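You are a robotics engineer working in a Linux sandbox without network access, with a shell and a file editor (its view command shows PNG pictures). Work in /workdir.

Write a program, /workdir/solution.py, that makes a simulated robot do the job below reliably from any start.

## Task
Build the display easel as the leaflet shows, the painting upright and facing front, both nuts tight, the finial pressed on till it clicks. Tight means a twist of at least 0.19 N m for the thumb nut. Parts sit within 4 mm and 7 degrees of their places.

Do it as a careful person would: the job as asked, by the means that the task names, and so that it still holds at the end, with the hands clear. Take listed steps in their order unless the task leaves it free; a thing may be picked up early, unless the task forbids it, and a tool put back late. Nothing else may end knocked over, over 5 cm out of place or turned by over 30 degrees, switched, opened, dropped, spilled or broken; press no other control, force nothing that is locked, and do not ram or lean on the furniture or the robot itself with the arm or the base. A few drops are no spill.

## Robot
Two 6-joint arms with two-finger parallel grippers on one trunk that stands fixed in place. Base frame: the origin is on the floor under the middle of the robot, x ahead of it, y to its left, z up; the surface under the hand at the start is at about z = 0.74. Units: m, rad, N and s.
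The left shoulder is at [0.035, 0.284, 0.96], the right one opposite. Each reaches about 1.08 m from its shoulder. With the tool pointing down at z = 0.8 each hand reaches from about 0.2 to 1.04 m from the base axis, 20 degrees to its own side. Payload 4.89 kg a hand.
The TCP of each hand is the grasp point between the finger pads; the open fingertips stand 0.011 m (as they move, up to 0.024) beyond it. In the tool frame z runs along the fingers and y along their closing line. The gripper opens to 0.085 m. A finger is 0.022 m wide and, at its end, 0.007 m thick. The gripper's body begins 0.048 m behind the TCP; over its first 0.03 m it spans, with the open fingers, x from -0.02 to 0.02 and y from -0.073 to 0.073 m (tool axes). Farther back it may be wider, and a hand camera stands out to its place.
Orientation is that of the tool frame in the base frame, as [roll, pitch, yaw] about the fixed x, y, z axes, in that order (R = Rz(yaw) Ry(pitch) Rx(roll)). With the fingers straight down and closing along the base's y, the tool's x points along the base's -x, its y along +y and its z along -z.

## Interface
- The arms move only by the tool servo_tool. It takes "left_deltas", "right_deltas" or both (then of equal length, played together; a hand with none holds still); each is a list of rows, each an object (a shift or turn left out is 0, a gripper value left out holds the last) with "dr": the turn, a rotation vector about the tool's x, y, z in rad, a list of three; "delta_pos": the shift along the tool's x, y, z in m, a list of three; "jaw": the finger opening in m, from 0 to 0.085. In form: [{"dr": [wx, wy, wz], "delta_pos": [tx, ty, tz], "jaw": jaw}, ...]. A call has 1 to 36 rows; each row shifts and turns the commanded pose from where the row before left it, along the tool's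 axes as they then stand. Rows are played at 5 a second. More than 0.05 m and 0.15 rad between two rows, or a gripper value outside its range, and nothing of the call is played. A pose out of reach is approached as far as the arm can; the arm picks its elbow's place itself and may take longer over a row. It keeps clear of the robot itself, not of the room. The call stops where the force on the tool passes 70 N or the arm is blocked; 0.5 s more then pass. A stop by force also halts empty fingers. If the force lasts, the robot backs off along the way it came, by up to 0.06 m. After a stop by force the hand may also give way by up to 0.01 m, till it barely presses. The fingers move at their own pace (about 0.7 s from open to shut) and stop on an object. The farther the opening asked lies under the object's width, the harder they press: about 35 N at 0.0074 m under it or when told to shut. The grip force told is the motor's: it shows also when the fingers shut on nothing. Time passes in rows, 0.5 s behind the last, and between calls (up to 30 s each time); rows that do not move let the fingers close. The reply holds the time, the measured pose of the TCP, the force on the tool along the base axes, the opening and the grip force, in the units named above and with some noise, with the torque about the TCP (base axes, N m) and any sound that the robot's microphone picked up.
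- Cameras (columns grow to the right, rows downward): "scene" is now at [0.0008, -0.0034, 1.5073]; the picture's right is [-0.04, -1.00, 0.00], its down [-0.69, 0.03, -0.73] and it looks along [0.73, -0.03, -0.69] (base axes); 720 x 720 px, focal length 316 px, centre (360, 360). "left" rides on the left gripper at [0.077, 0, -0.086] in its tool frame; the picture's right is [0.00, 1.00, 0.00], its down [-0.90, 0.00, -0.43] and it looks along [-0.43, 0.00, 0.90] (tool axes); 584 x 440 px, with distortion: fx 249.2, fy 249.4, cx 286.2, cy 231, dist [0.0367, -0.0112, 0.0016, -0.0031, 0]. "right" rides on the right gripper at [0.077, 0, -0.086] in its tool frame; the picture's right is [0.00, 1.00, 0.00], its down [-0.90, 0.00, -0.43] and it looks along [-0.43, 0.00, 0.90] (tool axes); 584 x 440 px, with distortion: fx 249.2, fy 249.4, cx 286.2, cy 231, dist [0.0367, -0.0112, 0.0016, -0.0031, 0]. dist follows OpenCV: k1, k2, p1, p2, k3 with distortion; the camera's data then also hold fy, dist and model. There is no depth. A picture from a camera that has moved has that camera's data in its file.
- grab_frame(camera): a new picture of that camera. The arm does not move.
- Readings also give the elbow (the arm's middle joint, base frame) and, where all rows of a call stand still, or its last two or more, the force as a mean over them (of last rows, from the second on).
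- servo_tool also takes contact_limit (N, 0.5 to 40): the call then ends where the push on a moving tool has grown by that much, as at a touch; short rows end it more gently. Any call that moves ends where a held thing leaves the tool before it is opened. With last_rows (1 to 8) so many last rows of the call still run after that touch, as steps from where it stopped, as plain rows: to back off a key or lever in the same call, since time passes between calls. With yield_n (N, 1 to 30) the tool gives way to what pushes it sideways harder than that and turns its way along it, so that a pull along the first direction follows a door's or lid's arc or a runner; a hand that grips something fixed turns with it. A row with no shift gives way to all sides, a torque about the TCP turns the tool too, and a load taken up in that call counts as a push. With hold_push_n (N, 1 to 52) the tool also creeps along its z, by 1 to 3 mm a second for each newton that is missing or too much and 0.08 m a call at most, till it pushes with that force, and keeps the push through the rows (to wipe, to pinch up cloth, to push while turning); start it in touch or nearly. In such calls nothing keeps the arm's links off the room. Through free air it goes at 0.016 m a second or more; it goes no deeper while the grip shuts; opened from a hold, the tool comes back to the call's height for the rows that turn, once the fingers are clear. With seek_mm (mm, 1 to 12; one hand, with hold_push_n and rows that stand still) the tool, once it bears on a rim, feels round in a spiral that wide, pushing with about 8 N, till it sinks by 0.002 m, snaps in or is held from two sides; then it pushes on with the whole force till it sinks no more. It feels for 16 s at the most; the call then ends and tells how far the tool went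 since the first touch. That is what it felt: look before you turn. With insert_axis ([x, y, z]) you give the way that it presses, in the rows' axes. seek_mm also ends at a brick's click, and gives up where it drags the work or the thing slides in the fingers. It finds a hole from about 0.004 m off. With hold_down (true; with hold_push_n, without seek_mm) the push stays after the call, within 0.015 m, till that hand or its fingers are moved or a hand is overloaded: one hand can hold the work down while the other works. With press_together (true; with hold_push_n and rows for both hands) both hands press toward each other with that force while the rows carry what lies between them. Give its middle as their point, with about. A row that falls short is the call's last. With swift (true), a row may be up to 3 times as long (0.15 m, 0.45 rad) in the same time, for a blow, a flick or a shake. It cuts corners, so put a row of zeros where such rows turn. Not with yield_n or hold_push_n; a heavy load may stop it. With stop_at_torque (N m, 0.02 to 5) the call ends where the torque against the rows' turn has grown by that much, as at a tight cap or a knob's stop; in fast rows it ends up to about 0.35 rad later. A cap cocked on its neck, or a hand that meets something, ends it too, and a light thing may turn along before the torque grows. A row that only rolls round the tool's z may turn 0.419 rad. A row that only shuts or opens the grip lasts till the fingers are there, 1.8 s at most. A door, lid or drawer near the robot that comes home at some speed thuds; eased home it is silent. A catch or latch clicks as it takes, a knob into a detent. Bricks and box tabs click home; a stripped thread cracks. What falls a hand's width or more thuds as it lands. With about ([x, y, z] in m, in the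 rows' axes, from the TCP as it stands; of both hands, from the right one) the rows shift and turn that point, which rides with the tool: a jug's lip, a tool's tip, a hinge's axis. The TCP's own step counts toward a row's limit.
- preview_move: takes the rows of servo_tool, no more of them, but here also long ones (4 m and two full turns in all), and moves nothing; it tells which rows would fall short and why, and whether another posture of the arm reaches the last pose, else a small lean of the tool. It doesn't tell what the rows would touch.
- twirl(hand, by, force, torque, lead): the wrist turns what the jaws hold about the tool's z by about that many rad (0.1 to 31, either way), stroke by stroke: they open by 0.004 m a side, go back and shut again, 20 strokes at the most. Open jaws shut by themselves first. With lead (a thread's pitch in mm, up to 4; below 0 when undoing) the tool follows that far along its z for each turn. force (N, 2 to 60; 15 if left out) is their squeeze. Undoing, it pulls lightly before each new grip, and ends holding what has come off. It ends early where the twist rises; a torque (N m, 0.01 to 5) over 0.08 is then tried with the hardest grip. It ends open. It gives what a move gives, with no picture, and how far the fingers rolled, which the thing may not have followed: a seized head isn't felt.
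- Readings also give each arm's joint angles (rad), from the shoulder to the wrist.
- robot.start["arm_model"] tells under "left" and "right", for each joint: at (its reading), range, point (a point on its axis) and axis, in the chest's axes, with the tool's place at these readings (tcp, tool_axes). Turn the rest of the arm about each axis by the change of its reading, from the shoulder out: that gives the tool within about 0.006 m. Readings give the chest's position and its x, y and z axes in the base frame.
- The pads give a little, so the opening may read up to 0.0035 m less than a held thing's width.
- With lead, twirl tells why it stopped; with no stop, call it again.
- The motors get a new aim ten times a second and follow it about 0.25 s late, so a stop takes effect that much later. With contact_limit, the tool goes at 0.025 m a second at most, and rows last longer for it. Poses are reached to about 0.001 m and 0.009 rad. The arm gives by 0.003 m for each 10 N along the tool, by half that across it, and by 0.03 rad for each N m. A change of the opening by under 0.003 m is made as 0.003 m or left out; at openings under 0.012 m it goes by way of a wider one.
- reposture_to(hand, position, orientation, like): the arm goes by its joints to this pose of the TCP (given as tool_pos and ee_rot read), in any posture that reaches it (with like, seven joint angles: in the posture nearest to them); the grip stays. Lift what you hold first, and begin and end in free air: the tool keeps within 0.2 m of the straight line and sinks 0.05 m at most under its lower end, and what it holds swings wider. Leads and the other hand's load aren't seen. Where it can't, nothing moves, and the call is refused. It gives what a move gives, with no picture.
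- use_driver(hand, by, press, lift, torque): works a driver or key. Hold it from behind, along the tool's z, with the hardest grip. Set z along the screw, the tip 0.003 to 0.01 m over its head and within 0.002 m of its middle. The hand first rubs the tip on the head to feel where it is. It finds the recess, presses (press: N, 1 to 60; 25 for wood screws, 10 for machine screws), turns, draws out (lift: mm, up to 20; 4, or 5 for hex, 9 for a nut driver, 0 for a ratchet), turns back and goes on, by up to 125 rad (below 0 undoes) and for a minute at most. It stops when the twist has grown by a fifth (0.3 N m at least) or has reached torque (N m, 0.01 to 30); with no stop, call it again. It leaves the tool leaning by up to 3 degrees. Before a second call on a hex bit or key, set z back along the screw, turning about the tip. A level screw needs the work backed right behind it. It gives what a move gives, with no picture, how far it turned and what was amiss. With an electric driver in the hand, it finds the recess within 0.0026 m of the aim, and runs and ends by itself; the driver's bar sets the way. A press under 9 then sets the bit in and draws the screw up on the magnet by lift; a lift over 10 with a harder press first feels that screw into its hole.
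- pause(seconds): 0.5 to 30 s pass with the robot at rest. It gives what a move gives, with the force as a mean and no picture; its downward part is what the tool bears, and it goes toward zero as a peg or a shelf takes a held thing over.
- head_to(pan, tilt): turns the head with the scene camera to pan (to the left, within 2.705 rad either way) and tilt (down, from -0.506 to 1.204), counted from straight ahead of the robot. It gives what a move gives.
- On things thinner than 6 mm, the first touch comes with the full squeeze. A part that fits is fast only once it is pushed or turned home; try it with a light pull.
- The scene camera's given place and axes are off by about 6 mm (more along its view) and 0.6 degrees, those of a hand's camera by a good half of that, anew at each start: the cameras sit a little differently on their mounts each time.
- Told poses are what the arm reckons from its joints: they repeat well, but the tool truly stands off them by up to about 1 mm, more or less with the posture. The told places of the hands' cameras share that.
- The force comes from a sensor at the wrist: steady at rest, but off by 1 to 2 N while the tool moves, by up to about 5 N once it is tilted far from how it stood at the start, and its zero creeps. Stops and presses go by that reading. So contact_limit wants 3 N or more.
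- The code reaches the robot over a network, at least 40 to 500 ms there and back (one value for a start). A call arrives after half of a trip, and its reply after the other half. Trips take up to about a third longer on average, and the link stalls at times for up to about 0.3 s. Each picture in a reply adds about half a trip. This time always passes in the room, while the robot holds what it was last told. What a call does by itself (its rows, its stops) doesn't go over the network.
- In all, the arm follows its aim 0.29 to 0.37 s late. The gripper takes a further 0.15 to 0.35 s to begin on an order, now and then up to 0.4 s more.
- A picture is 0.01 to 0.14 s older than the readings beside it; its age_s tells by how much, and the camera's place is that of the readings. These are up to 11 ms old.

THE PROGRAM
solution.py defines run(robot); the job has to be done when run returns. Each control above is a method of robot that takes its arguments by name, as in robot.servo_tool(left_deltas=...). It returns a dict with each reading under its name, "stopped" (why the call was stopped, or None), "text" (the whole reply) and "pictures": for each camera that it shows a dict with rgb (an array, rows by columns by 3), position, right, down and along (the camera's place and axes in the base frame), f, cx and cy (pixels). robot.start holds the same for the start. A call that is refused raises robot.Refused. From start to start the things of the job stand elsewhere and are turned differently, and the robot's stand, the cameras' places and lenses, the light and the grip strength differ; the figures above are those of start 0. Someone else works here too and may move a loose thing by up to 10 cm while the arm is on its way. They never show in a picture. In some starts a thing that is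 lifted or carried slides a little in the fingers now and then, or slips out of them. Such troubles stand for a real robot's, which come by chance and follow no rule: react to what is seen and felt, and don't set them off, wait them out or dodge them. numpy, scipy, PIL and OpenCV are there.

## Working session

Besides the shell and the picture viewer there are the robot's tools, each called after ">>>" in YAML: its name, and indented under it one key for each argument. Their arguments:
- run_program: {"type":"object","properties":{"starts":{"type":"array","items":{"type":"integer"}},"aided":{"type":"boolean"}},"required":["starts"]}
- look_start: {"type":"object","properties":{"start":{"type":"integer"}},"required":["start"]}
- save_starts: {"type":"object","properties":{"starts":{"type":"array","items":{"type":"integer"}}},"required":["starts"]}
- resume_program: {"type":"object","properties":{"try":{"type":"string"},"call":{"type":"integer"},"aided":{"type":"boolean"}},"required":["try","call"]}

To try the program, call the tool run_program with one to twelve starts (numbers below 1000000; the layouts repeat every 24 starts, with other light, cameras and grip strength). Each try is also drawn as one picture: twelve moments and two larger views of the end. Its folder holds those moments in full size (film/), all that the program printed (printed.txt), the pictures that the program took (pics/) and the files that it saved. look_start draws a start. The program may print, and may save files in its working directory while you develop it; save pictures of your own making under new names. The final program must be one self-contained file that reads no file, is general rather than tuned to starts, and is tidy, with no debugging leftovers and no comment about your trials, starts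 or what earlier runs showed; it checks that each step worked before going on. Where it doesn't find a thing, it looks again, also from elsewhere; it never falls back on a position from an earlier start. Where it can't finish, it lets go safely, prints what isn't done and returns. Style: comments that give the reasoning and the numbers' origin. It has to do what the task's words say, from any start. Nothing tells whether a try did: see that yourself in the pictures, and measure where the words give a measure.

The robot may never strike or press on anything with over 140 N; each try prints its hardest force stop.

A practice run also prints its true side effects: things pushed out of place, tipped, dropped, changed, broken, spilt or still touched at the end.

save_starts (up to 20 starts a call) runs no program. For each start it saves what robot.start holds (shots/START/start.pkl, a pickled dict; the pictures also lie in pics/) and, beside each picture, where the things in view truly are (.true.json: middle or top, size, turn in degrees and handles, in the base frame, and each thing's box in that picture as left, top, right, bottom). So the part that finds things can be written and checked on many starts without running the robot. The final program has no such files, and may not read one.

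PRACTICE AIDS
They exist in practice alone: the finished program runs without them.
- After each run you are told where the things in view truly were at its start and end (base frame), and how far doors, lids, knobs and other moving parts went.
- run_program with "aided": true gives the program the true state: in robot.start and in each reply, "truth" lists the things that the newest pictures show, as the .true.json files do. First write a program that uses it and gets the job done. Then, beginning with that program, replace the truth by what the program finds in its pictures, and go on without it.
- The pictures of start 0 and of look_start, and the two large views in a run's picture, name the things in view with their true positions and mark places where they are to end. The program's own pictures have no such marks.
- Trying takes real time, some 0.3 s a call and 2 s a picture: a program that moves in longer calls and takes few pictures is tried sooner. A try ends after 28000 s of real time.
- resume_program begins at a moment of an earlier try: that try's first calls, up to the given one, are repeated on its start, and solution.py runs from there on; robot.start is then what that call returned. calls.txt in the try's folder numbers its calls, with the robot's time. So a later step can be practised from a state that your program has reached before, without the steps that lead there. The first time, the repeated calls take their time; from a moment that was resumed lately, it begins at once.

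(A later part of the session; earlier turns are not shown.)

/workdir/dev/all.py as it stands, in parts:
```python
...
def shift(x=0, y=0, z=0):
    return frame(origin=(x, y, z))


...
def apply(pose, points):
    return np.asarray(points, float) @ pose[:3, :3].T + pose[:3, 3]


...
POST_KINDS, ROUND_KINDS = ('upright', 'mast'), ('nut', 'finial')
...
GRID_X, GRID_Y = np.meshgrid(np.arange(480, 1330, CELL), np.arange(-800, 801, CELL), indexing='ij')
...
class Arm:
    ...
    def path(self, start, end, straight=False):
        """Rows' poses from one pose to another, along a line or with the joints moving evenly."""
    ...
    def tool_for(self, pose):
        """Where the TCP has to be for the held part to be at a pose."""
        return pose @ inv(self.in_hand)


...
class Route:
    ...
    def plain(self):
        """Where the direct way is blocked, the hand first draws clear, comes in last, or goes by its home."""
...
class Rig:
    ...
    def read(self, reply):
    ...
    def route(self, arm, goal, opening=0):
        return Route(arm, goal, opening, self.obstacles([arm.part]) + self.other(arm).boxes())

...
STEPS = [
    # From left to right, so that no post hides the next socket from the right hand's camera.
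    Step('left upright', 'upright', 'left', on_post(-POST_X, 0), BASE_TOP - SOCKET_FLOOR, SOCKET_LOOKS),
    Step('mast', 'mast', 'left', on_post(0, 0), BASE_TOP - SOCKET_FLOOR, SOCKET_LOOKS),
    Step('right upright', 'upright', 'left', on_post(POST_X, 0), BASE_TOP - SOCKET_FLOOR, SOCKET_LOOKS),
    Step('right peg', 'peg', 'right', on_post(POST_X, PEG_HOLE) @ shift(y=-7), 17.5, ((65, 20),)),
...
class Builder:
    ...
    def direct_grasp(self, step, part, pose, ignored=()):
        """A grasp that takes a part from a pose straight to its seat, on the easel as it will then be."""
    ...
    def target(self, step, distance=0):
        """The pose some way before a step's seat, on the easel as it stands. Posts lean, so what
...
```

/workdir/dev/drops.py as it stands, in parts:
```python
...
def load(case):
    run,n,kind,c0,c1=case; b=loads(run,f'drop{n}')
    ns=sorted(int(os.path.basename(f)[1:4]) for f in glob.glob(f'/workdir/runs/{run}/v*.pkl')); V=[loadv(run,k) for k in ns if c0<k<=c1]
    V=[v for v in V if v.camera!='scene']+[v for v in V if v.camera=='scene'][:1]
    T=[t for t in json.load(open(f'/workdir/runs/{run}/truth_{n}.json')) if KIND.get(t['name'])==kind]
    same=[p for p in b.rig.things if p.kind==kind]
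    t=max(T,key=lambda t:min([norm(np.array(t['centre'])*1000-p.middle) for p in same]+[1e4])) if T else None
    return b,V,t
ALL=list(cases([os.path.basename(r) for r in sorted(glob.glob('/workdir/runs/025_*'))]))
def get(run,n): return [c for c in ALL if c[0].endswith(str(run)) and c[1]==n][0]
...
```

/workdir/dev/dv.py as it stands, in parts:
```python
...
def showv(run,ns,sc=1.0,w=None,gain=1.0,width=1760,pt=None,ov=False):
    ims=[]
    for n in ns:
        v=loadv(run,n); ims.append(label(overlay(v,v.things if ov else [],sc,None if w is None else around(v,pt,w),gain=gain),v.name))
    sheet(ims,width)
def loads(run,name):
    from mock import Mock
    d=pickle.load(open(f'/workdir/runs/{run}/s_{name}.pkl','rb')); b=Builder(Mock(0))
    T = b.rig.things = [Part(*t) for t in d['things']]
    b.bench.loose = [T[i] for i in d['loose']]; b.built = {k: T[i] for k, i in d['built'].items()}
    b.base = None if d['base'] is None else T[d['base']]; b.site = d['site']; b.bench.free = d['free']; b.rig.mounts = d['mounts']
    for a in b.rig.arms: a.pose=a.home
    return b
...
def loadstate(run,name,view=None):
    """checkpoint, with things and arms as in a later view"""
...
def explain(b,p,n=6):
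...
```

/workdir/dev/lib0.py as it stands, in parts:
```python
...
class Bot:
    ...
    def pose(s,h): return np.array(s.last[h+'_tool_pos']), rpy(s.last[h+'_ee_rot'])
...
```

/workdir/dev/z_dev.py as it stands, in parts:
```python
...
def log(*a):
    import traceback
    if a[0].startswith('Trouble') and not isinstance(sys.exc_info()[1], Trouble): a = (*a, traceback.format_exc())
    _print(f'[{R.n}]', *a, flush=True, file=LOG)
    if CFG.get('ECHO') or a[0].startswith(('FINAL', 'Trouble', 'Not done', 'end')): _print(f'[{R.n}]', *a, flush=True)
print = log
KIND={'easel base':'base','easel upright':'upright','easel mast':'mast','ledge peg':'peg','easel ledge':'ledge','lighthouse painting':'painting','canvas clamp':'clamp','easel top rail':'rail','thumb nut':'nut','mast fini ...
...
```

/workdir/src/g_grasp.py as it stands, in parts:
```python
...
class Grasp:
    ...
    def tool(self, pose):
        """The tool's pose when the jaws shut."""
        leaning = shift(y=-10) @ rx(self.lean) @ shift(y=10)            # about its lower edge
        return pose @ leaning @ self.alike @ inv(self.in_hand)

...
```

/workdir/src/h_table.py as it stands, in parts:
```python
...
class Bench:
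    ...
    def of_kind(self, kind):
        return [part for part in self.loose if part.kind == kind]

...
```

```bash
cd /workdir; for s in 46 50; do echo == $s; sed -n 1,22p runs/030_start$s/log.txt | cut -c1-200; done; echo == 52; grep -n -B3 -A14 'pick clamp' runs/030_start52/log.txt | cut -c1-220 | head -40; echo == 69; grep -A40 'done rail' runs/030_start69/log.txt | cut -c1-220 | tail -32
```

```text
== 46
[18] == done survey call 18 t=38
[18] == done map_table call 18 t=38
[18] pick upright left 0 [759.  88. 747.] z [-0.3  0.  -1. ]  t=38
[26]  held 20.0 28.5 N
[31] pick upright left 0 [750.  45. 747.] z [-0.2 -0.  -1. ]  t=89
[39]  held 20.0 28.6 N
[45] pick base left 0 [919. -83. 756.] z [ 0.6 -0.  -0.8]  t=116
[49]  look True 0.48 fill 1.00 [-0.2  0.1  0. ]
[52]  look True 0.32 fill 1.00 [ 1.3 -0.9  0. ]
[53]  held 42.9 29.1 N
[55] STOP stopped in row 23 (left hand): the held thing left the tool; the commanded pose is now the measured one
[55] Trouble: the base is not where it should be
[69] pick base right 0 [741.  -9. 757.] z [-0.3  0.5 -0.8]  t=194
[77]  held 42.9 29.2 N
[87] == done place_base call 87 t=250
[87] == done fetch_outliers call 87 t=250
[87] pick upright left 0 [740. 400. 747.] z [-0.2 -0.  -1. ]  t=250
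[95]  held 20.0 28.9 N
[102]  meas upright 0.74  hand [-0.2 -0.5  0.6 -0.4 -0.   0.3] base [-0.2 -0.8  0. ] 0.68
[108]  meas upright 0.78  hand [-0.1 -0.5 -0.1 -0.2  0.  -0. ] base [-0.1 -0.3 -0.1] 0.66
[114]  meas upright 0.73  hand [ 0.1  0.1  0.   0.1 -0.  -0. ] base [-0.2 -0.1 -0.1] 0.66
[120]  meas upright 0.75  hand [-0.1 -0.3  0.2 -0.1  0.   0. ] base [-0.  -0.1  0. ] 0.66
== 50
[18] == done survey call 18 t=39
[18] == done map_table call 18 t=39
[18] pick rail right 0 [ 717. -141.  746.] z [ 0.  0. -1.]  t=39
[26]  held 30.0 29.4 N
[33] pick base right 0 [907. -96. 756.] z [ 0.5 -0.2 -0.8]  t=103
[41]  held 42.9 29.2 N
[43] STOP stopped in row 16 (right hand): the held thing left the tool; the commanded pose is now the measured one
[43] Trouble: the base is not where it should be
[57] pick base right 0 [702. -34. 756.] z [ 0.2 -0.5 -0.8]  t=172
[64]  look True 0.36 fill 1.00 [-0.3 -0.1  0. ]
[65]  held 42.9 30.4 N
[75] == done place_base call 75 t=231
[75] pick upright left 0 [911.  86. 747.] z [ 0.2  0.  -1. ]  t=231
[82]  look True 0.48 fill 1.00 [-0.  0.  0.]
[83]  held 20.1 29.8 N
[88] == done fetch_outliers call 88 t=257
[88] pick upright left 0 [855. 150. 747.] z [-0.1 -0.  -1. ]  t=257
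[96]  held 20.1 30.1 N
[103]  meas upright 0.68  hand [-0.5 -0.3  0.7  0.1  0.1 -0.1] base [-0.  -0.8  0.1] 0.64
[109]  meas upright 0.72  hand [-0.2 -0.3 -0.3 -0.1  0.1  0. ] base [ 0.  -0.1  0. ] 0.61
[115]  meas upright 0.72  hand [ 0.1  0.3 -0.1  0.2 -0.  -0. ] base [-0.1  0.1 -0. ] 0.59
[121]  meas upright 0.72  hand [-0.1  0.1 -0.  -0.   0.   0. ] base [ 0.1 -0.  -0. ] 0.59
== 52
103-[376]  meas painting 0.66  hand  base [-0.   0.4  0. ] 0.67
104-[376]  check painting [-0.4 -1.9 -0.7  0.9  0.5  0.1] fill [0.38, 1.0]
105-[378] == done painting call 378 t=753
106:[378] pick clamp right 0 [ 704. -280.  752.] z [ 0.2 -0.1 -1. ]  t=753
107-[385]  look True 0.44 fill 1.00 [-0.  0.  0.]
108-[386]  held 51.9 40.9 N
109-[388] STOP stopped in row 7 (right hand): the held thing left the tool; the commanded pose is now the measured one
110-[388] Trouble: the clamp is not where it should be
111-[389] SOUND ['heard: thud']
112-[436] Trouble: the clamp is nowhere to be seen
113-[488] Trouble: the clamp is nowhere to be seen
114-[540] Trouble: the clamp is nowhere to be seen
115-[597] Trouble: the clamp is nowhere to be seen
116-[649] Trouble: the clamp is nowhere to be seen
117-[649] Not done: clamp, rail, left nut, right nut, finial
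118-[649] end t=2510 cpu=3168
== 69
[492] == done rail call 492 t=1011
[492] pick nut left 6 [883. 412. 747.] z [ 0.  0. -1.]  t=1011
[500]  held 24.7 43.8 N
[502] STOP stopped in row 9 (left hand): the held thing left the tool; the commanded pose is now the measured one
[502] Trouble: the nut is not where it should be
[516] pick nut left 6 [702. 370. 747.] z [ 0.  0. -1.]  t=1063
[523]  look True 0.46 fill 1.00 [-0.   0.2  0. ]
[524]  held 24.0 43.6 N
[532]  meas nut 0.45  hand [ 0.6 -0.5 -0.1 -0.   0.   0. ] base [-0.9  0.8 -0.1] 0.68
[537]  meas nut 0.41  hand [-0.5 -0.6  0.   0.  -0.   0. ] base [ 0.4 -0.2 -0. ] 0.66
[539]  steady [-0.1 -0.4 -0.4]
[542]  push short 2.2 dF [-0.1  0.2  0.6]
[546]  steady [-0.3 -0.6 -2.6]
[553] twirl {'stopped': None, 'fingers rolled': 10.402, 'strokes': 5}
[558] twirl {'stopped': None, 'fingers rolled': 10.402, 'strokes': 5}
[563] twirl {'stopped': None, 'fingers rolled': 10.402, 'strokes': 4}
[567] twirl {'stopped': 'the twist at the wrist rose to the torque asked for', 'fingers rolled': 2.094, 'strokes': 3}
[569]  twist [0.03, -0.05, 0.38] [0.03, 0.08, 0.0]
[573]  meas nut 0.72  hand  base [-1.   0.2 -0. ] 0.66
[573]  check left nut [-0.3 -2.6 -0.2 -0.3  0.  -0. ] fill [1.0, 0.0]
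[574] == done leftnut call 574 t=1329
[574] Trouble: no way to move the nut
[574] Trouble: no way to move the nut
[574] Trouble: no way to move the nut
[574] Trouble: no way to move the nut
[574] Trouble: no way to move the nut
[574] Trouble: no way to move the nut
[574] Not done: right nut, finial
[574] end t=1329 cpu=701
```

View /workdir/runs/030_start52/film.png

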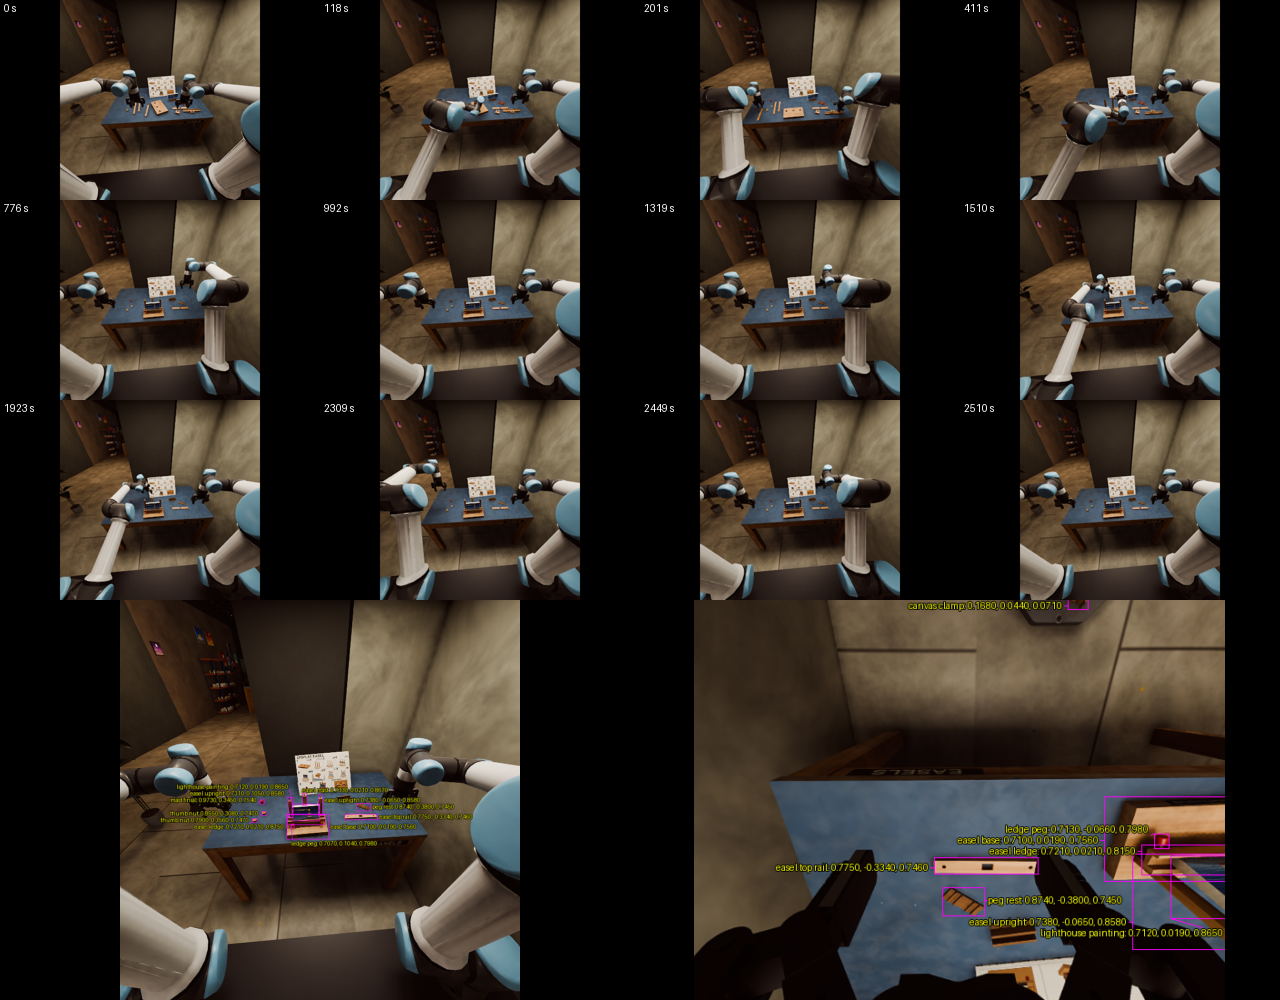

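```bash
cd /workdir; ls runs/030_start52 | grep -v -E '^(v|m)[0-9]' | head -40; grep -E '^ *(38[5-9]|390)\b' runs/030_start52/calls.txt | cut -c1-1500; cat dev/dv.py | head -120
```

```text
calls.txt
film
film.png
log.txt
pics
printed.txt
s_fetch_outliers.pkl
s_ledge.pkl
s_leftpeg.pkl
s_leftupright.pkl
s_map_table.pkl
s_mast.pkl
s_painting.pkl
s_place_base.pkl
s_rightpeg.pkl
s_rightupright.pkl
s_survey.pkl
solution.py
385 763.3 s grab_frame
386 766.0 s servo_tool
387 767.4 s servo_tool
388 769.9 s servo_tool
389 772.5 s servo_tool
390 775.6 s servo_tool
import sys,glob,pickle,time,os
sys.path.insert(0,'/workdir/dev')
if os.path.exists('/workdir/dev/a.png'): os.remove('/workdir/dev/a.png')
_src=''.join(open(_f).read() for _f in sorted(glob.glob('/workdir/src/[a-y]_*.py'))); open('/workdir/dev/all.py','w').write(_src)
exec(compile(_src,'/workdir/dev/all.py','exec'))
np.set_printoptions(precision=2, suppress=True, linewidth=200)
def rpose(r,h): return frame(Rotation.from_euler('xyz',r[h+'_ee_rot']).as_matrix(),np.array(r[h+'_tool_pos'])*1000)
def oldview(run,name,mounts=None):
    f=glob.glob(f'/workdir/runs/{run}/snap_{name}_*.pkl')[0]; cam=f[:-4].split('_')[-1]
    d=pickle.load(open(f,'rb')); r=d['reply']; B=Boxes()
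    if 'left_tool_pos' in r:
        for h in('left','right'): B=B+(finger_boxes(r[h+'_grip_width']*1000)+HAND_BODY).moved(rpose(r,h))
    v=View(cam,d,np.eye(4) if mounts is None else mounts[cam],B); v.reply=r; v.raw=d['rgb']; v.name=name
    return v
KIND={'easel base':'base','easel upright':'upright','easel mast':'mast','ledge peg':'peg','easel ledge':'ledge','lighthouse painting':'painting','canvas clamp':'clamp','easel top rail':'rail','thumb nut':'nut','mast finial':'finial'}
def truepart(t):
    k=KIND.get(t['name']) or ('holder' if t['size'][:2]==[0.1,0.06] else 'rest' if t['size'][:2]==[0.09,0.032] else None)
    if k is None: return None
    R=rz(t['yaw'])
    if k in('upright','mast') and t['tilt']>45: R=R@rx(-90)
    M=shift(*np.array(t['centre'])*1000)@R@shift(*-SHAPES[k].middle)
    if k=='rest': M[2,3]=740
    return Part(k,M)
def trueparts(s):
    from layouts import things
    return [p for p in map(truepart,things(s%24)) if p]
def overlay(v,parts,sc=3,crop=None,others=(),gain=1.0,flip=True):
    im=v.raw if hasattr(v,'raw') else v.rgb
    im=cv2.resize(np.clip(np.asarray(im,float)[:,:,::-1]*gain,0,255).astype(np.uint8),None,fx=sc,fy=sc,interpolation=cv2.INTER_CUBIC)
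    allp=[]
    for p in parts:
        P,W=v.edges_of(p,list(parts)+list(others))
        if len(P)==0: continue
        for a in v.project(P):
            cv2.circle(im,tuple(np.rint(((a+0.5)*sc-0.5)*8).astype(int).tolist()),8,(0,255,0),-1,cv2.LINE_AA,3); allp.append(a)
    if crop is not None:
        if np.isscalar(crop): a=np.array(allp); crop=[*(a.min(0)-crop),*(a.max(0)+crop)] if len(a) else [0,0,999,999]
        x0,y0,x1,y1=[max(0,int(c*sc)) for c in crop]; im=im[y0:y1,x0:x1]
    if flip and v.camera!='scene': im=im[::-1,::-1]
    return np.ascontiguousarray(im)
def around(v,point,w,h=None):
    c=v.project(np.array(point,float)); h=h or w; return [c[0]-w,c[1]-h,c[0]+w,c[1]+h]
def sheet(ims,width=1700,out='/workdir/dev/a.png'):
    rows=[[]];x=0
    for i in ims:
        if x+i.shape[1]>width and rows[-1]: rows.append([]);x=0
        rows[-1].append(i);x+=i.shape[1]+3
    from ortho import row,stack
    stack([row(r) for r in rows],out)
def err(a,b):
    d=difference(a.pose@shift(*a.shape.middle),b.pose@shift(*b.shape.middle)); return np.r_[b.middle-a.middle,a.pose[:3,:3]@d[3:]]
def why(rig,arm,pose,opening,things):
    j=solve_joints(arm.side,pose)
    if joint_margin(j)<0: return f'reach {j}'
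    out=[]
    for nm,B in (('fing',finger_boxes(opening).moved(pose)),('body',HAND_BODY.moved(pose)),('link',link_boxes(arm.side,j))):
        g=[(B.gap(t.boxes),t.kind) for t in things]+[(B.gap(TABLE_BOX),'table')]
        out.append('%s %.0f %s'%(nm,*min(g)))
    return f'm{joint_margin(j):.0f} '+', '.join(out)
def top(things,arms=(),out='/workdir/dev/a.png'):
    im=np.full((800,1500,3),255,np.uint8)
    def dr(B,c):
        for C in B.corners(): cv2.polylines(im,[cv2.convexHull(np.rint(np.c_[750-C[:,1],1250-C[:,0]]).astype(np.int32))],True,c,1)
    for t in things: dr(t.boxes,(0,0,0))
    for B in arms: dr(B,(0,0,255))
    cv2.imwrite(out,im)
def loadv(run,name):
    if isinstance(name,int): name=os.path.basename(glob.glob(f'/workdir/runs/{run}/v{name:03d}?.pkl')[0])[:-4]
    d=pickle.load(open(f'/workdir/runs/{run}/{name}.pkl','rb')); p=d['picture']; p['rgb']=cv2.imdecode(p['rgb'],1)
    v=View(d['camera'],p,d['mount'],Boxes(*d['boxes'])); v.raw=p['rgb']; v.things=[Part(*t) for t in d['things']]; v.arms=d['arms']; v.name=name
    return v
def loadm(run,n):
    d=pickle.load(open(f'/workdir/runs/{run}/m{n:03d}.pkl','rb')); T=[Part(*t) for t in d['things']]; V=[]
    for name,pose in d['views']:
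        v=loadv(run,name); v.pose=pose; V.append(v)
    return V,T,(T[d['held']] if d['held'] is not None else None)
def label(im,t):
    cv2.putText(im,str(t),(4,18),cv2.FONT_HERSHEY_SIMPLEX,0.6,(255,255,255),2); return im
def showm(run,ns,sc=1.0,w=None,gain=1.0,width=1760,pt=None):
    ims=[]
    for n in ns:
        V,T,H=loadm(run,n)
        for v in V: ims.append(label(overlay(v,T,sc,None if w is None else around(v,H.pose[:3,3] if pt is None else pt,w),gain=gain),f'{n} {v.name}'))
    sheet(ims,width)
def showv(run,ns,sc=1.0,w=None,gain=1.0,width=1760,pt=None,ov=False):
    ims=[]
    for n in ns:
        v=loadv(run,n); ims.append(label(overlay(v,v.things if ov else [],sc,None if w is None else around(v,pt,w),gain=gain),v.name))
    sheet(ims,width)
def loads(run,name):
    from mock import Mock
    d=pickle.load(open(f'/workdir/runs/{run}/s_{name}.pkl','rb')); b=Builder(Mock(0))
    T = b.rig.things = [Part(*t) for t in d['things']]
    b.bench.loose = [T[i] for i in d['loose']]; b.built = {k: T[i] for k, i in d['built'].items()}
    b.base = None if d['base'] is None else T[d['base']]; b.site = d['site']; b.bench.free = d['free']; b.rig.mounts = d['mounts']
    for a in b.rig.arms: a.pose=a.home
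    return b
def report(b):
    for st in STEPS:
        if st.name in b.built: print(st.name,difference(b.base.pose@st.seat,b.built[st.name].pose))
def loadstate(run,name,view=None):
    """checkpoint, with things and arms as in a later view"""
    b=loads(run,name)
    if view is not None:
        v=loadv(run,view); T=b.rig.things
        for t in v.things:
            c=min([u for u in T if u.kind==t.kind and not getattr(u,'_s',0)],key=lambda u:norm(u.middle-t.middle)); c.pose=t.pose; c._s=1
        for a,(P,o,h) in zip(b.rig.arms,v.arms): a.pose=P; a.opening=o; b.rig.robot.P[a.side]=P
    return b
def explain(b,p,n=6):
    from collections import Counter
    gs=list(grasps_at(b.rig.arms,p.kind,p.pose)); ar=b.rig.obstacles([p]); ok=[g for g in gs if has_room(g,p.kind,g.picking(p.pose),ar)]
    print(p.kind,p.middle,'heading',heading(p.pose[:,0]).round(),'reach',len(gs),'room',len(ok))
    T=[t for t in b.rig.things if t is not p]
    for g in sorted(gs,key=lambda g:-min(g.arm.clearance(t,g.hold.opening,ar) for t in g.picking(p.pose)))[:n]:
        print('  ',g.arm.side,[h is g.hold for h in HOLDS[p.kind]].index(True),g.tool(p.pose)[:3,2],[why(b.rig,g.arm,t,g.hold.opening,T) for t in g.picking(p.pose)[:2]])
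    return ok
```

```bash
cd /workdir/dev; export OMP_NUM_THREADS=1 OPENBLAS_NUM_THREADS=1; cat > /tmp/t2.py <<'E'
import sys; sys.path.insert(0,'/workdir/dev')
from dv import *
b=loadstate('030_start52','painting',385)
st=STEPS[7]; p=b.bench.of_kind('clamp')[0]
g=b.direct_grasp(st,p,p.pose); arm=g.arm
arm.pose=shift(z=20)@g.tool(p.pose); arm.part=p; arm.grasp=g; arm.in_hand=g.in_hand; arm.opening=52; p.pose=arm.pose@arm.in_hand
goal=arm.tool_for(b.target(st,st.depth+22))
poses=b.rig.route(arm,goal).plain()
for q in poses: print(apply(q@arm.in_hand,p.shape.middle).round())
f=b.bench.free; print('free x range',GRID_X[f].min(),GRID_X[f].max(),GRID_Y[f].min(),GRID_Y[f].max())
E
python /tmp/t2.py; ls ../runs/030_start52/v3[89]* ../runs/030_start69/v5[01]*
```

```text
[ 704. -280.  780.]
[ 704. -280.  802.]
[ 704. -280.  832.]
[ 704. -280.  862.]
[ 704. -280.  884.]
[ 704. -280.  892.]
[ 705. -277.  894.]
[ 709. -270.  898.]
[ 715. -257.  906.]
[ 723. -239.  916.]
[ 730. -217.  929.]
[ 737. -191.  944.]
[ 743. -163.  960.]
[ 746. -132.  978.]
[ 746. -102.  996.]
[ 744.  -73. 1013.]
[ 740.  -46. 1029.]
[ 735.  -22. 1043.]
[ 730.   -3. 1054.]
[ 725.   11. 1063.]
[ 722.   19. 1068.]
[ 721.   22. 1070.]
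[ 721.   22. 1045.]
[ 721.   22. 1020.]
[ 721.   22. 1020.]
free x range 600.0 1329.0 -698.0 598.0
../runs/030_start52/v380r.pkl
../runs/030_start52/v382r.pkl
../runs/030_start52/v385r.pkl
../runs/030_start52/v391r.pkl
../runs/030_start52/v393r.pkl
../runs/030_start52/v395r.pkl
../runs/030_start52/v397s.pkl
../runs/030_start52/v399r.pkl
../runs/030_start69/v505l.pkl
../runs/030_start69/v507l.pkl
../runs/030_start69/v509l.pkl
../runs/030_start69/v511s.pkl
../runs/030_start69/v513l.pkl
../runs/030_start69/v515l.pkl
../runs/030_start69/v518l.pkl
```

```bash
cd /workdir/dev; export OMP_NUM_THREADS=1 OPENBLAS_NUM_THREADS=1; cat > /tmp/t2.py <<'E'
import sys; sys.path.insert(0,'/workdir/dev')
from dv import *
b=loads('030_start69','leftnut')
p=b.bench.of_kind('nut')[0]; print(p.pose, p.middle)
ok=explain(b,p,2)
showv('030_start69',[505,507,509,513,515],sc=5,w=30,pt=p.middle)
E
python /tmp/t2.py
```

```text
[[  1.    -0.    -0.   849.64]
 [ -0.    -1.    -0.   316.74]
 [  0.     0.    -1.   754.  ]
 [  0.     0.     0.     1.  ]] [849.64 316.74 747.  ]
nut [849.64 316.74 747.  ] heading -0.0 reach 324 room 0
   left 0 [-0. -0. -1.] ['m54 fing 57 table, body 60 base, link 60 base', 'm56 fing 1 table, body 48 finial, link 60 base']
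   left 0 [ 0.  0. -1.] ['m54 fing 57 table, body 60 base, link 60 base', 'm56 fing 1 table, body 48 finial, link 60 base']
```

View /workdir/dev/a.png

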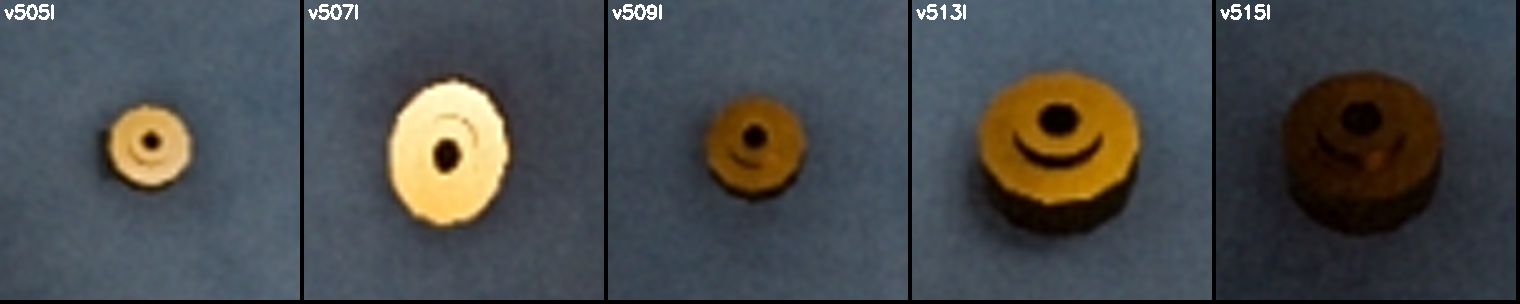

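```bash
cd /workdir/dev; cat drops.py; cat mt.py; ls; grep -h -A1 'FORCED DROP' ../runs/*/log.txt | grep FORCED | cut -c1-100; grep -l 'left the tool' ../runs/*/log.txt | while read f; do echo $f $(grep -B3 'left the tool' $f | grep -E 'pick|left the tool' | cut -c1-60 | tr '\n' ' '); done | cut -c1-260
```

```text
from dv import *
import json,re,warnings; warnings.filterwarnings("ignore")
def cases(runs):
    for run in runs:
        L=open(f'/workdir/runs/{run}/log.txt').read().split('\n'); kind=None
        for i,l in enumerate(L):
            m=re.search(r'FORCED DROP (\w+)',l)
            if m: kind=m[1]
            m=re.search(r'\[(\d+)\] == done drop(\d+)',l)
            if m and kind:
                end=next(int(re.match(r'\[(\d+)',x)[1]) for x in L[i+1:] if 'found' in x or 'FAILED' in x)
                yield run,int(m[2]),kind,int(m[1]),end; kind=None
def load(case):
    run,n,kind,c0,c1=case; b=loads(run,f'drop{n}')
    ns=sorted(int(os.path.basename(f)[1:4]) for f in glob.glob(f'/workdir/runs/{run}/v*.pkl')); V=[loadv(run,k) for k in ns if c0<k<=c1]
    V=[v for v in V if v.camera!='scene']+[v for v in V if v.camera=='scene'][:1]
    T=[t for t in json.load(open(f'/workdir/runs/{run}/truth_{n}.json')) if KIND.get(t['name'])==kind]
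    same=[p for p in b.rig.things if p.kind==kind]
    t=max(T,key=lambda t:min([norm(np.array(t['centre'])*1000-p.middle) for p in same]+[1e4])) if T else None
    return b,V,t
ALL=list(cases([os.path.basename(r) for r in sorted(glob.glob('/workdir/runs/025_*'))]))
def get(run,n): return [c for c in ALL if c[0].endswith(str(run)) and c[1]==n][0]
def tilt_of(p): return np.degrees(np.arccos(p.pose[2,1 if p.kind in('peg','painting') else 2]))
if __name__=='__main__':
  sel=[get(*map(int,a.split('/'))) for a in sys.argv[3:]] or ALL
  for case in sel[int(sys.argv[1])::int(sys.argv[2])]:
    b,V,t=load(case); t0=time.time(); kind=case[2]
    tm=TableMap(V,[x for x in b.rig.things if x.middle[2]>TABLE+40]); p=tm.find(kind,b.rig.things,True)
    s=f"{case[0][-2:]}/{case[1]} {kind} v{len(V)} "+(f"z{t['centre'][2]*1000-740:.0f} t{t['tilt']}" if t else 'unseen')
    if p:
        e=p.middle-np.array(t['centre'])*1000 if t else p.middle
        a=tm.agreement(p,b.rig.things)
        s+=f" -> e{e.round().astype(int).tolist()} t{tilt_of(p):.0f} a{a:.2f}"+(' BAD' if norm(e)>3.5 else '')
    else: s+=' -> NONE'
    print(s,f'{time.time()-t0:.0f}s',flush=True)
import mc
from mc import *
dv.ATTEMPTS=3
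def displace(b,kind,rng):
    p=rng.choice(b.bench.of_kind(kind)); others=boxes_of(t for t in b.rig.things if t is not p)
    rests=RESTS.get(kind,FLAT)
    if kind=='rail': rests=rests[:1]
    for _ in range(200):
        ri=rng.integers(len(rests)); f=rng.uniform(0,1); c=p.middle[:2]*(1-f)+f*np.array([800,0])+rng.normal(0,80,2)
        q=Part(kind,resting(kind,rests[ri],*c,rng.uniform(0,360)))
        if q.boxes.gap(others)>1 and b.bench.free[covered([q],5)].all() and q.middle[0]<1080: p.pose=q.pose; print('  rest',ri,end=' '); return p
mc.displace=displace
K=int(sys.argv[1])
for seed in map(int,sys.argv[2:]):
    rng=np.random.default_rng(seed); b=make(seed,rng)
    b.rig.park(*b.rig.arms); b.place_base(); b.fetch_outliers()
    for st in STEPS:
        if st.name in('left upright','mast','right upright','left peg','ledge','clamp','rail','right nut','finial'): tryit(b,seed,st.name,st.kind,lambda c:c.attempt(c.install,st),rng,K)
        if st.kind=='finial': b.snug_pegs()
        b.install(st)
__pycache__
a.png
all.py
b.png
cal.py
cfg.py
drops.py
dv.py
ed.py
fails
fit005.pkl
kin0.py
layouts.png
layouts.py
lib0.py
mb.py
mc.py
mc1.txt
mk.sh
mock.py
mont.py
mt.py
o1.txt
o2.txt
ortho.py
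prof.out
sv.py
t.py
t1.py
t2.py
t3.py
t4.py
t5.py
t6.py
t7.py
t8.py
x_drop.py
z_dev.py
[71] FORCED DROP upright row 20 at [777. 158. 971.]
[92] FORCED DROP mast row 8 at [901. 313. 825.]
[112] FORCED DROP upright row 19 at [815.   0. 983.]
[145] FORCED DROP upright row 4 at [772. 232. 795.]
[165] FORCED DROP mast row 8 at [918. 220. 822.]
[185] FORCED DROP ledge row 11 at [ 739.   52. 1008.]
[249] FORCED DROP rail row 18 at [814. -94. 897.]
[269] FORCED DROP nut row 10 at [795. 317. 886.]
[289] FORCED DROP peg row 7 at [ 792. -131.  808.]
[309] FORCED DROP finial row 3 at [1036.  360.  804.]
[329] FORCED DROP nut row 5 at [773. 383. 803.]
[349] FORCED DROP peg row 5 at [ 843. -100.  791.]
[371] FORCED DROP painting row 8 at [811.  -8. 876.]
[68] FORCED DROP upright row 5 at [856. 229. 814.]
[101] FORCED DROP upright row 5 at [801. 196. 886.]
[134] FORCED DROP upright row 16 at [ 790.  103. 1060.]
[154] FORCED DROP mast row 12 at [862. 139. 872.]
[174] FORCED DROP ledge row 3 at [ 738. -329.  781.]
[194] FORCED DROP clamp row 16 at [825. -39. 920.]
[214] FORCED DROP rail row 9 at [754. -28. 956.]
[258] FORCED DROP nut row 18 at [743. 114. 987.]
[278] FORCED DROP peg row 7 at [ 831. -218.  804.]
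[298] FORCED DROP finial row 19 at [ 742.   24. 1018.]
[342] FORCED DROP nut row 17 at [751. -36. 979.]
[386] FORCED DROP peg row 14 at [823. -85. 795.]
[424] FORCED DROP painting row 9 at [788. -23. 879.]
[72] FORCED DROP upright row 12 at [788. 161. 868.]
[93] FORCED DROP mast row 16 at [809.  79. 947.]
[113] FORCED DROP upright row 18 at [802. -45. 976.]
[135] FORCED DROP ledge row 4 at [ 725. -403.  796.]
[155] FORCED DROP clamp row 11 at [ 727.   15. 1008.]
[175] FORCED DROP rail row 15 at [ 739.   19. 1007.]
[219] FORCED DROP nut row 3 at [673. 366. 787.]
[239] FORCED DROP peg row 6 at [ 730. -182.  809.]
[283] FORCED DROP finial row 4 at [914. 304. 816.]
[303] FORCED DROP nut row 14 at [795.  45. 936.]
[323] FORCED DROP peg row 13 at [687.  85. 843.]
[345] FORCED DROP painting row 10 at [842. -94. 884.]
[73] FORCED DROP upright row 5 at [766. 373. 813.]
[93] FORCED DROP mast row 9 at [814. 194. 833.]
[113] FORCED DROP upright row 16 at [852. 253. 854.]
[133] FORCED DROP upright row 19 at [828. 103. 936.]
[168] FORCED DROP ledge row 8 at [ 784. -326.  841.]
[188] FORCED DROP clamp row 16 at [ 729.   11. 1013.]
[245] FORCED DROP nut row 8 at [739. 108. 980.]
[265] FORCED DROP peg row 9 at [ 838. -231.  810.]
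[298] FORCED DROP nut row 7 at [800. 212. 836.]
[318] FORCED DROP peg row 4 at [ 946. -338.  778.]
[340] FORCED DROP painting row 12 at [731.  10. 897.]
../runs/023_start2/log.txt [47] pick upright left 0 [912. 85. 747.] z [ 0.2 0. -1. ] [57] STOP stopped in row 7 (left hand): the held thing left
../runs/023_start6/log.txt [35] pick upright left 0 [845. 201. 747.] z [-0.2 -0. -1. ] [44] STOP stopped in row 2 (left hand): the held thing left
../runs/024_start1/log.txt [182] pick upright left 0 [790. 250. 747.] z [-0.2 -0. -1. [192] STOP stopped in row 10 (left hand): the held thing lef
../runs/024_start7/log.txt [131] pick upright left 0 [858. 299. 747.] z [-0.2 0. -1. [141] STOP stopped in row 19 (left hand): the held thing lef
../runs/026_start42/log.txt [31] pick base left 0 [843. -3. 756.] z [ 0. -0.6 -0.8] t [42] STOP stopped in row 6 (left hand): the held thing left
../runs/026_start45/log.txt [45] pick base right 0 [888. 77. 756.] z [ 0.6 -0. -0.8] [56] STOP stopped in row 4 (right hand): the held thing left [70] pick base right 0 [886. 76. 757.] z [ 0.6 0. -0.8] [80] STOP stopped in row 3 (right hand): the held thing le
../runs/030_start46/log.txt [55] STOP stopped in row 23 (left hand): the held thing left
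../runs/030_start50/log.txt [33] pick base right 0 [907. -96. 756.] z [ 0.5 -0.2 -0.8] [43] STOP stopped in row 16 (right hand): the held thing lef
../runs/030_start52/log.txt [378] pick clamp right 0 [ 704. -280. 752.] z [ 0.2 -0.1 -1 [388] STOP stopped in row 7 (right hand): the held thing lef
../runs/030_start69/log.txt [492] pick nut left 6 [883. 412. 747.] z [ 0. 0. -1.] t=10 [502] STOP stopped in row 9 (left hand): the held thing left
```

```bash
cd /workdir/dev; export OMP_NUM_THREADS=1 OPENBLAS_NUM_THREADS=1; cat > /tmp/t2.py <<'E'
import sys; sys.path.insert(0,'/workdir/dev')
from drops import *
for case in ALL:
    run,n,kind,c0,c1=case
    if kind in POST_KINDS: continue
    b=loads(run,f'drop{n}')
    T=[t for t in json.load(open(f'/workdir/runs/{run}/truth_{n}.json')) if KIND.get(t['name'])==kind]
    same=[p for p in b.rig.things if p.kind==kind]
    t=max(T,key=lambda t:min([norm(np.array(t['centre'])*1000-p.middle) for p in same]+[1e4])) if T else None
    L=open(f'/workdir/runs/{run}/log.txt').read().split('\n'); i=[k for k,l in enumerate(L) if f'done drop{n} ' in l][0]
    at=[l for l in L[:i] if 'FORCED' in l][-1].split('at')[-1]
    print(kind,run[-2:],n,at,t and (np.round(np.array(t['centre'])*1000).astype(int).tolist(),'tilt',t['tilt']))
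E
python /tmp/t2.py | sort; cat x_drop.py
```

```text
clamp 15 6  [825. -39. 920.] ([822, -185, 758], 'tilt', 164)
clamp 16 6  [ 727.   15. 1008.] ([708, -11, 784], 'tilt', 0)
clamp 17 6  [ 729.   11. 1013.] ([158, 414, 12], 'tilt', 180)
finial 14 10  [1036.  360.  804.] ([1034, 318, 752], 'tilt', 79)
finial 15 10  [ 742.   24. 1018.] ([756, 38, 786], 'tilt', 0)
finial 16 10  [914. 304. 816.] ([881, 378, 754], 'tilt', 137)
ledge 14 5  [ 739.   52. 1008.] ([146, 216, 11], 'tilt', 0)
ledge 15 5  [ 738. -329.  781.] ([729, -347, 751], 'tilt', 0)
ledge 16 5  [ 725. -403.  796.] ([697, -435, 751], 'tilt', 0)
ledge 17 5  [ 784. -326.  841.] ([751, -371, 751], 'tilt', 0)
nut 14 11  [773. 383. 803.] ([756, 418, 747], 'tilt', 0)
nut 14 8  [795. 317. 886.] ([799, 361, 747], 'tilt', 0)
nut 15 11  [751. -36. 979.] ([750, 130, 779], 'tilt', 0)
nut 15 8  [743. 114. 987.] ([750, 130, 779], 'tilt', 0)
nut 16 11  [795.  45. 936.] ([655, 387, 747], 'tilt', 0)
nut 16 8  [673. 366. 787.] ([655, 387, 747], 'tilt', 0)
nut 17 11  [800. 212. 836.] ([786, 262, 747], 'tilt', 0)
nut 17 8  [739. 108. 980.] ([739, 115, 779], 'tilt', 0)
painting 14 13  [811.  -8. 876.] ([799, -74, 777], 'tilt', 167)
painting 15 13  [788. -23. 879.] ([839, -42, 791], 'tilt', 90)
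painting 16 13  [842. -94. 884.] ([985, -303, 797], 'tilt', 90)
painting 17 13  [731.  10. 897.] ([697, 2, 780], 'tilt', 180)
peg 14 12  [ 843. -100.  791.] ([884, -168, 747], 'tilt', 86)
peg 14 9  [ 792. -131.  808.] ([843, -164, 747], 'tilt', 86)
peg 15 12  [823. -85. 795.] ([1048, 10, 747], 'tilt', 86)
peg 15 9  [ 831. -218.  804.] ([903, -319, 747], 'tilt', 86)
peg 16 12  [687.  85. 843.] ([770, -263, 755], 'tilt', 102)
peg 16 9  [ 730. -182.  809.] ([727, -259, 758], 'tilt', 108)
peg 17 12  [ 946. -338.  778.] ([954, -386, 751], 'tilt', 90)
peg 17 9  [ 838. -231.  810.] ([898, -276, 747], 'tilt', 86)
rail 14 7  [814. -94. 897.] ([809, -131, 746], 'tilt', 0)
rail 15 7  [754. -28. 956.] ([760, -57, 778], 'tilt', 0)
rail 16 7  [ 739.   19. 1007.] ([833, 24, 756], 'tilt', 114)
def truth_now(b):
    R.grab_frame(camera='scene'); return [t for t in R.truth if 'centre' in t]
def build(self):
    for action in (self.bench.survey, self.bench.map_table, self.place_base, self.fetch_outliers): self.attempt(action)
    rng = np.random.default_rng(int(abs(R.start['left_tool_pos'][0]) * 1e4))
    order = [STEPS[i] for i in (0, 1, 2, 0, 1, 5, 7, 8, 9, 3, 11, 10, 4, 6)]
    before = truth_now(self)
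    for n, step in enumerate(order):
        if not self.bench.of_kind(step.kind): continue
        try:
            arm = self.fetch(step); DROP[0] = int(rng.integers(3, 21))
            self.rig.travel(arm, arm.tool_for(self.base.pose @ step.before_seat(step.depth + 22)))
        except Trouble as e:
            DROP[0] = None
            try:
                if isinstance(e, Astray): self.bench.lose(e.part)
                else: log('Trouble', step.name, e)
                self.free_hands()
                now = truth_now(self); json.dump(now, open(f'truth_{n}.json', 'w')); save(self, f'drop{n}'); c0 = R.n
                for t in now:
                    if not any(u['name'] == t['name'] and norm(np.subtract(u['centre'], t['centre'])) < 0.003 for u in before):
                        log('  moved', t['name'], np.array(t['centre']) * 1000, 'yaw', t['yaw'], 'tilt', t['tilt'], np.array(t['foot_top_z']) * 1000 - 740)
                before = now
                self.bench.search(); p = self.bench.loose[-1]; log('  found', p.kind, terr(p), p.pose[2, :3], 'calls', c0, R.n)
            except Trouble as e:
                log('  FAILED', e); self.bench.missing = []
Builder.build = build
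```

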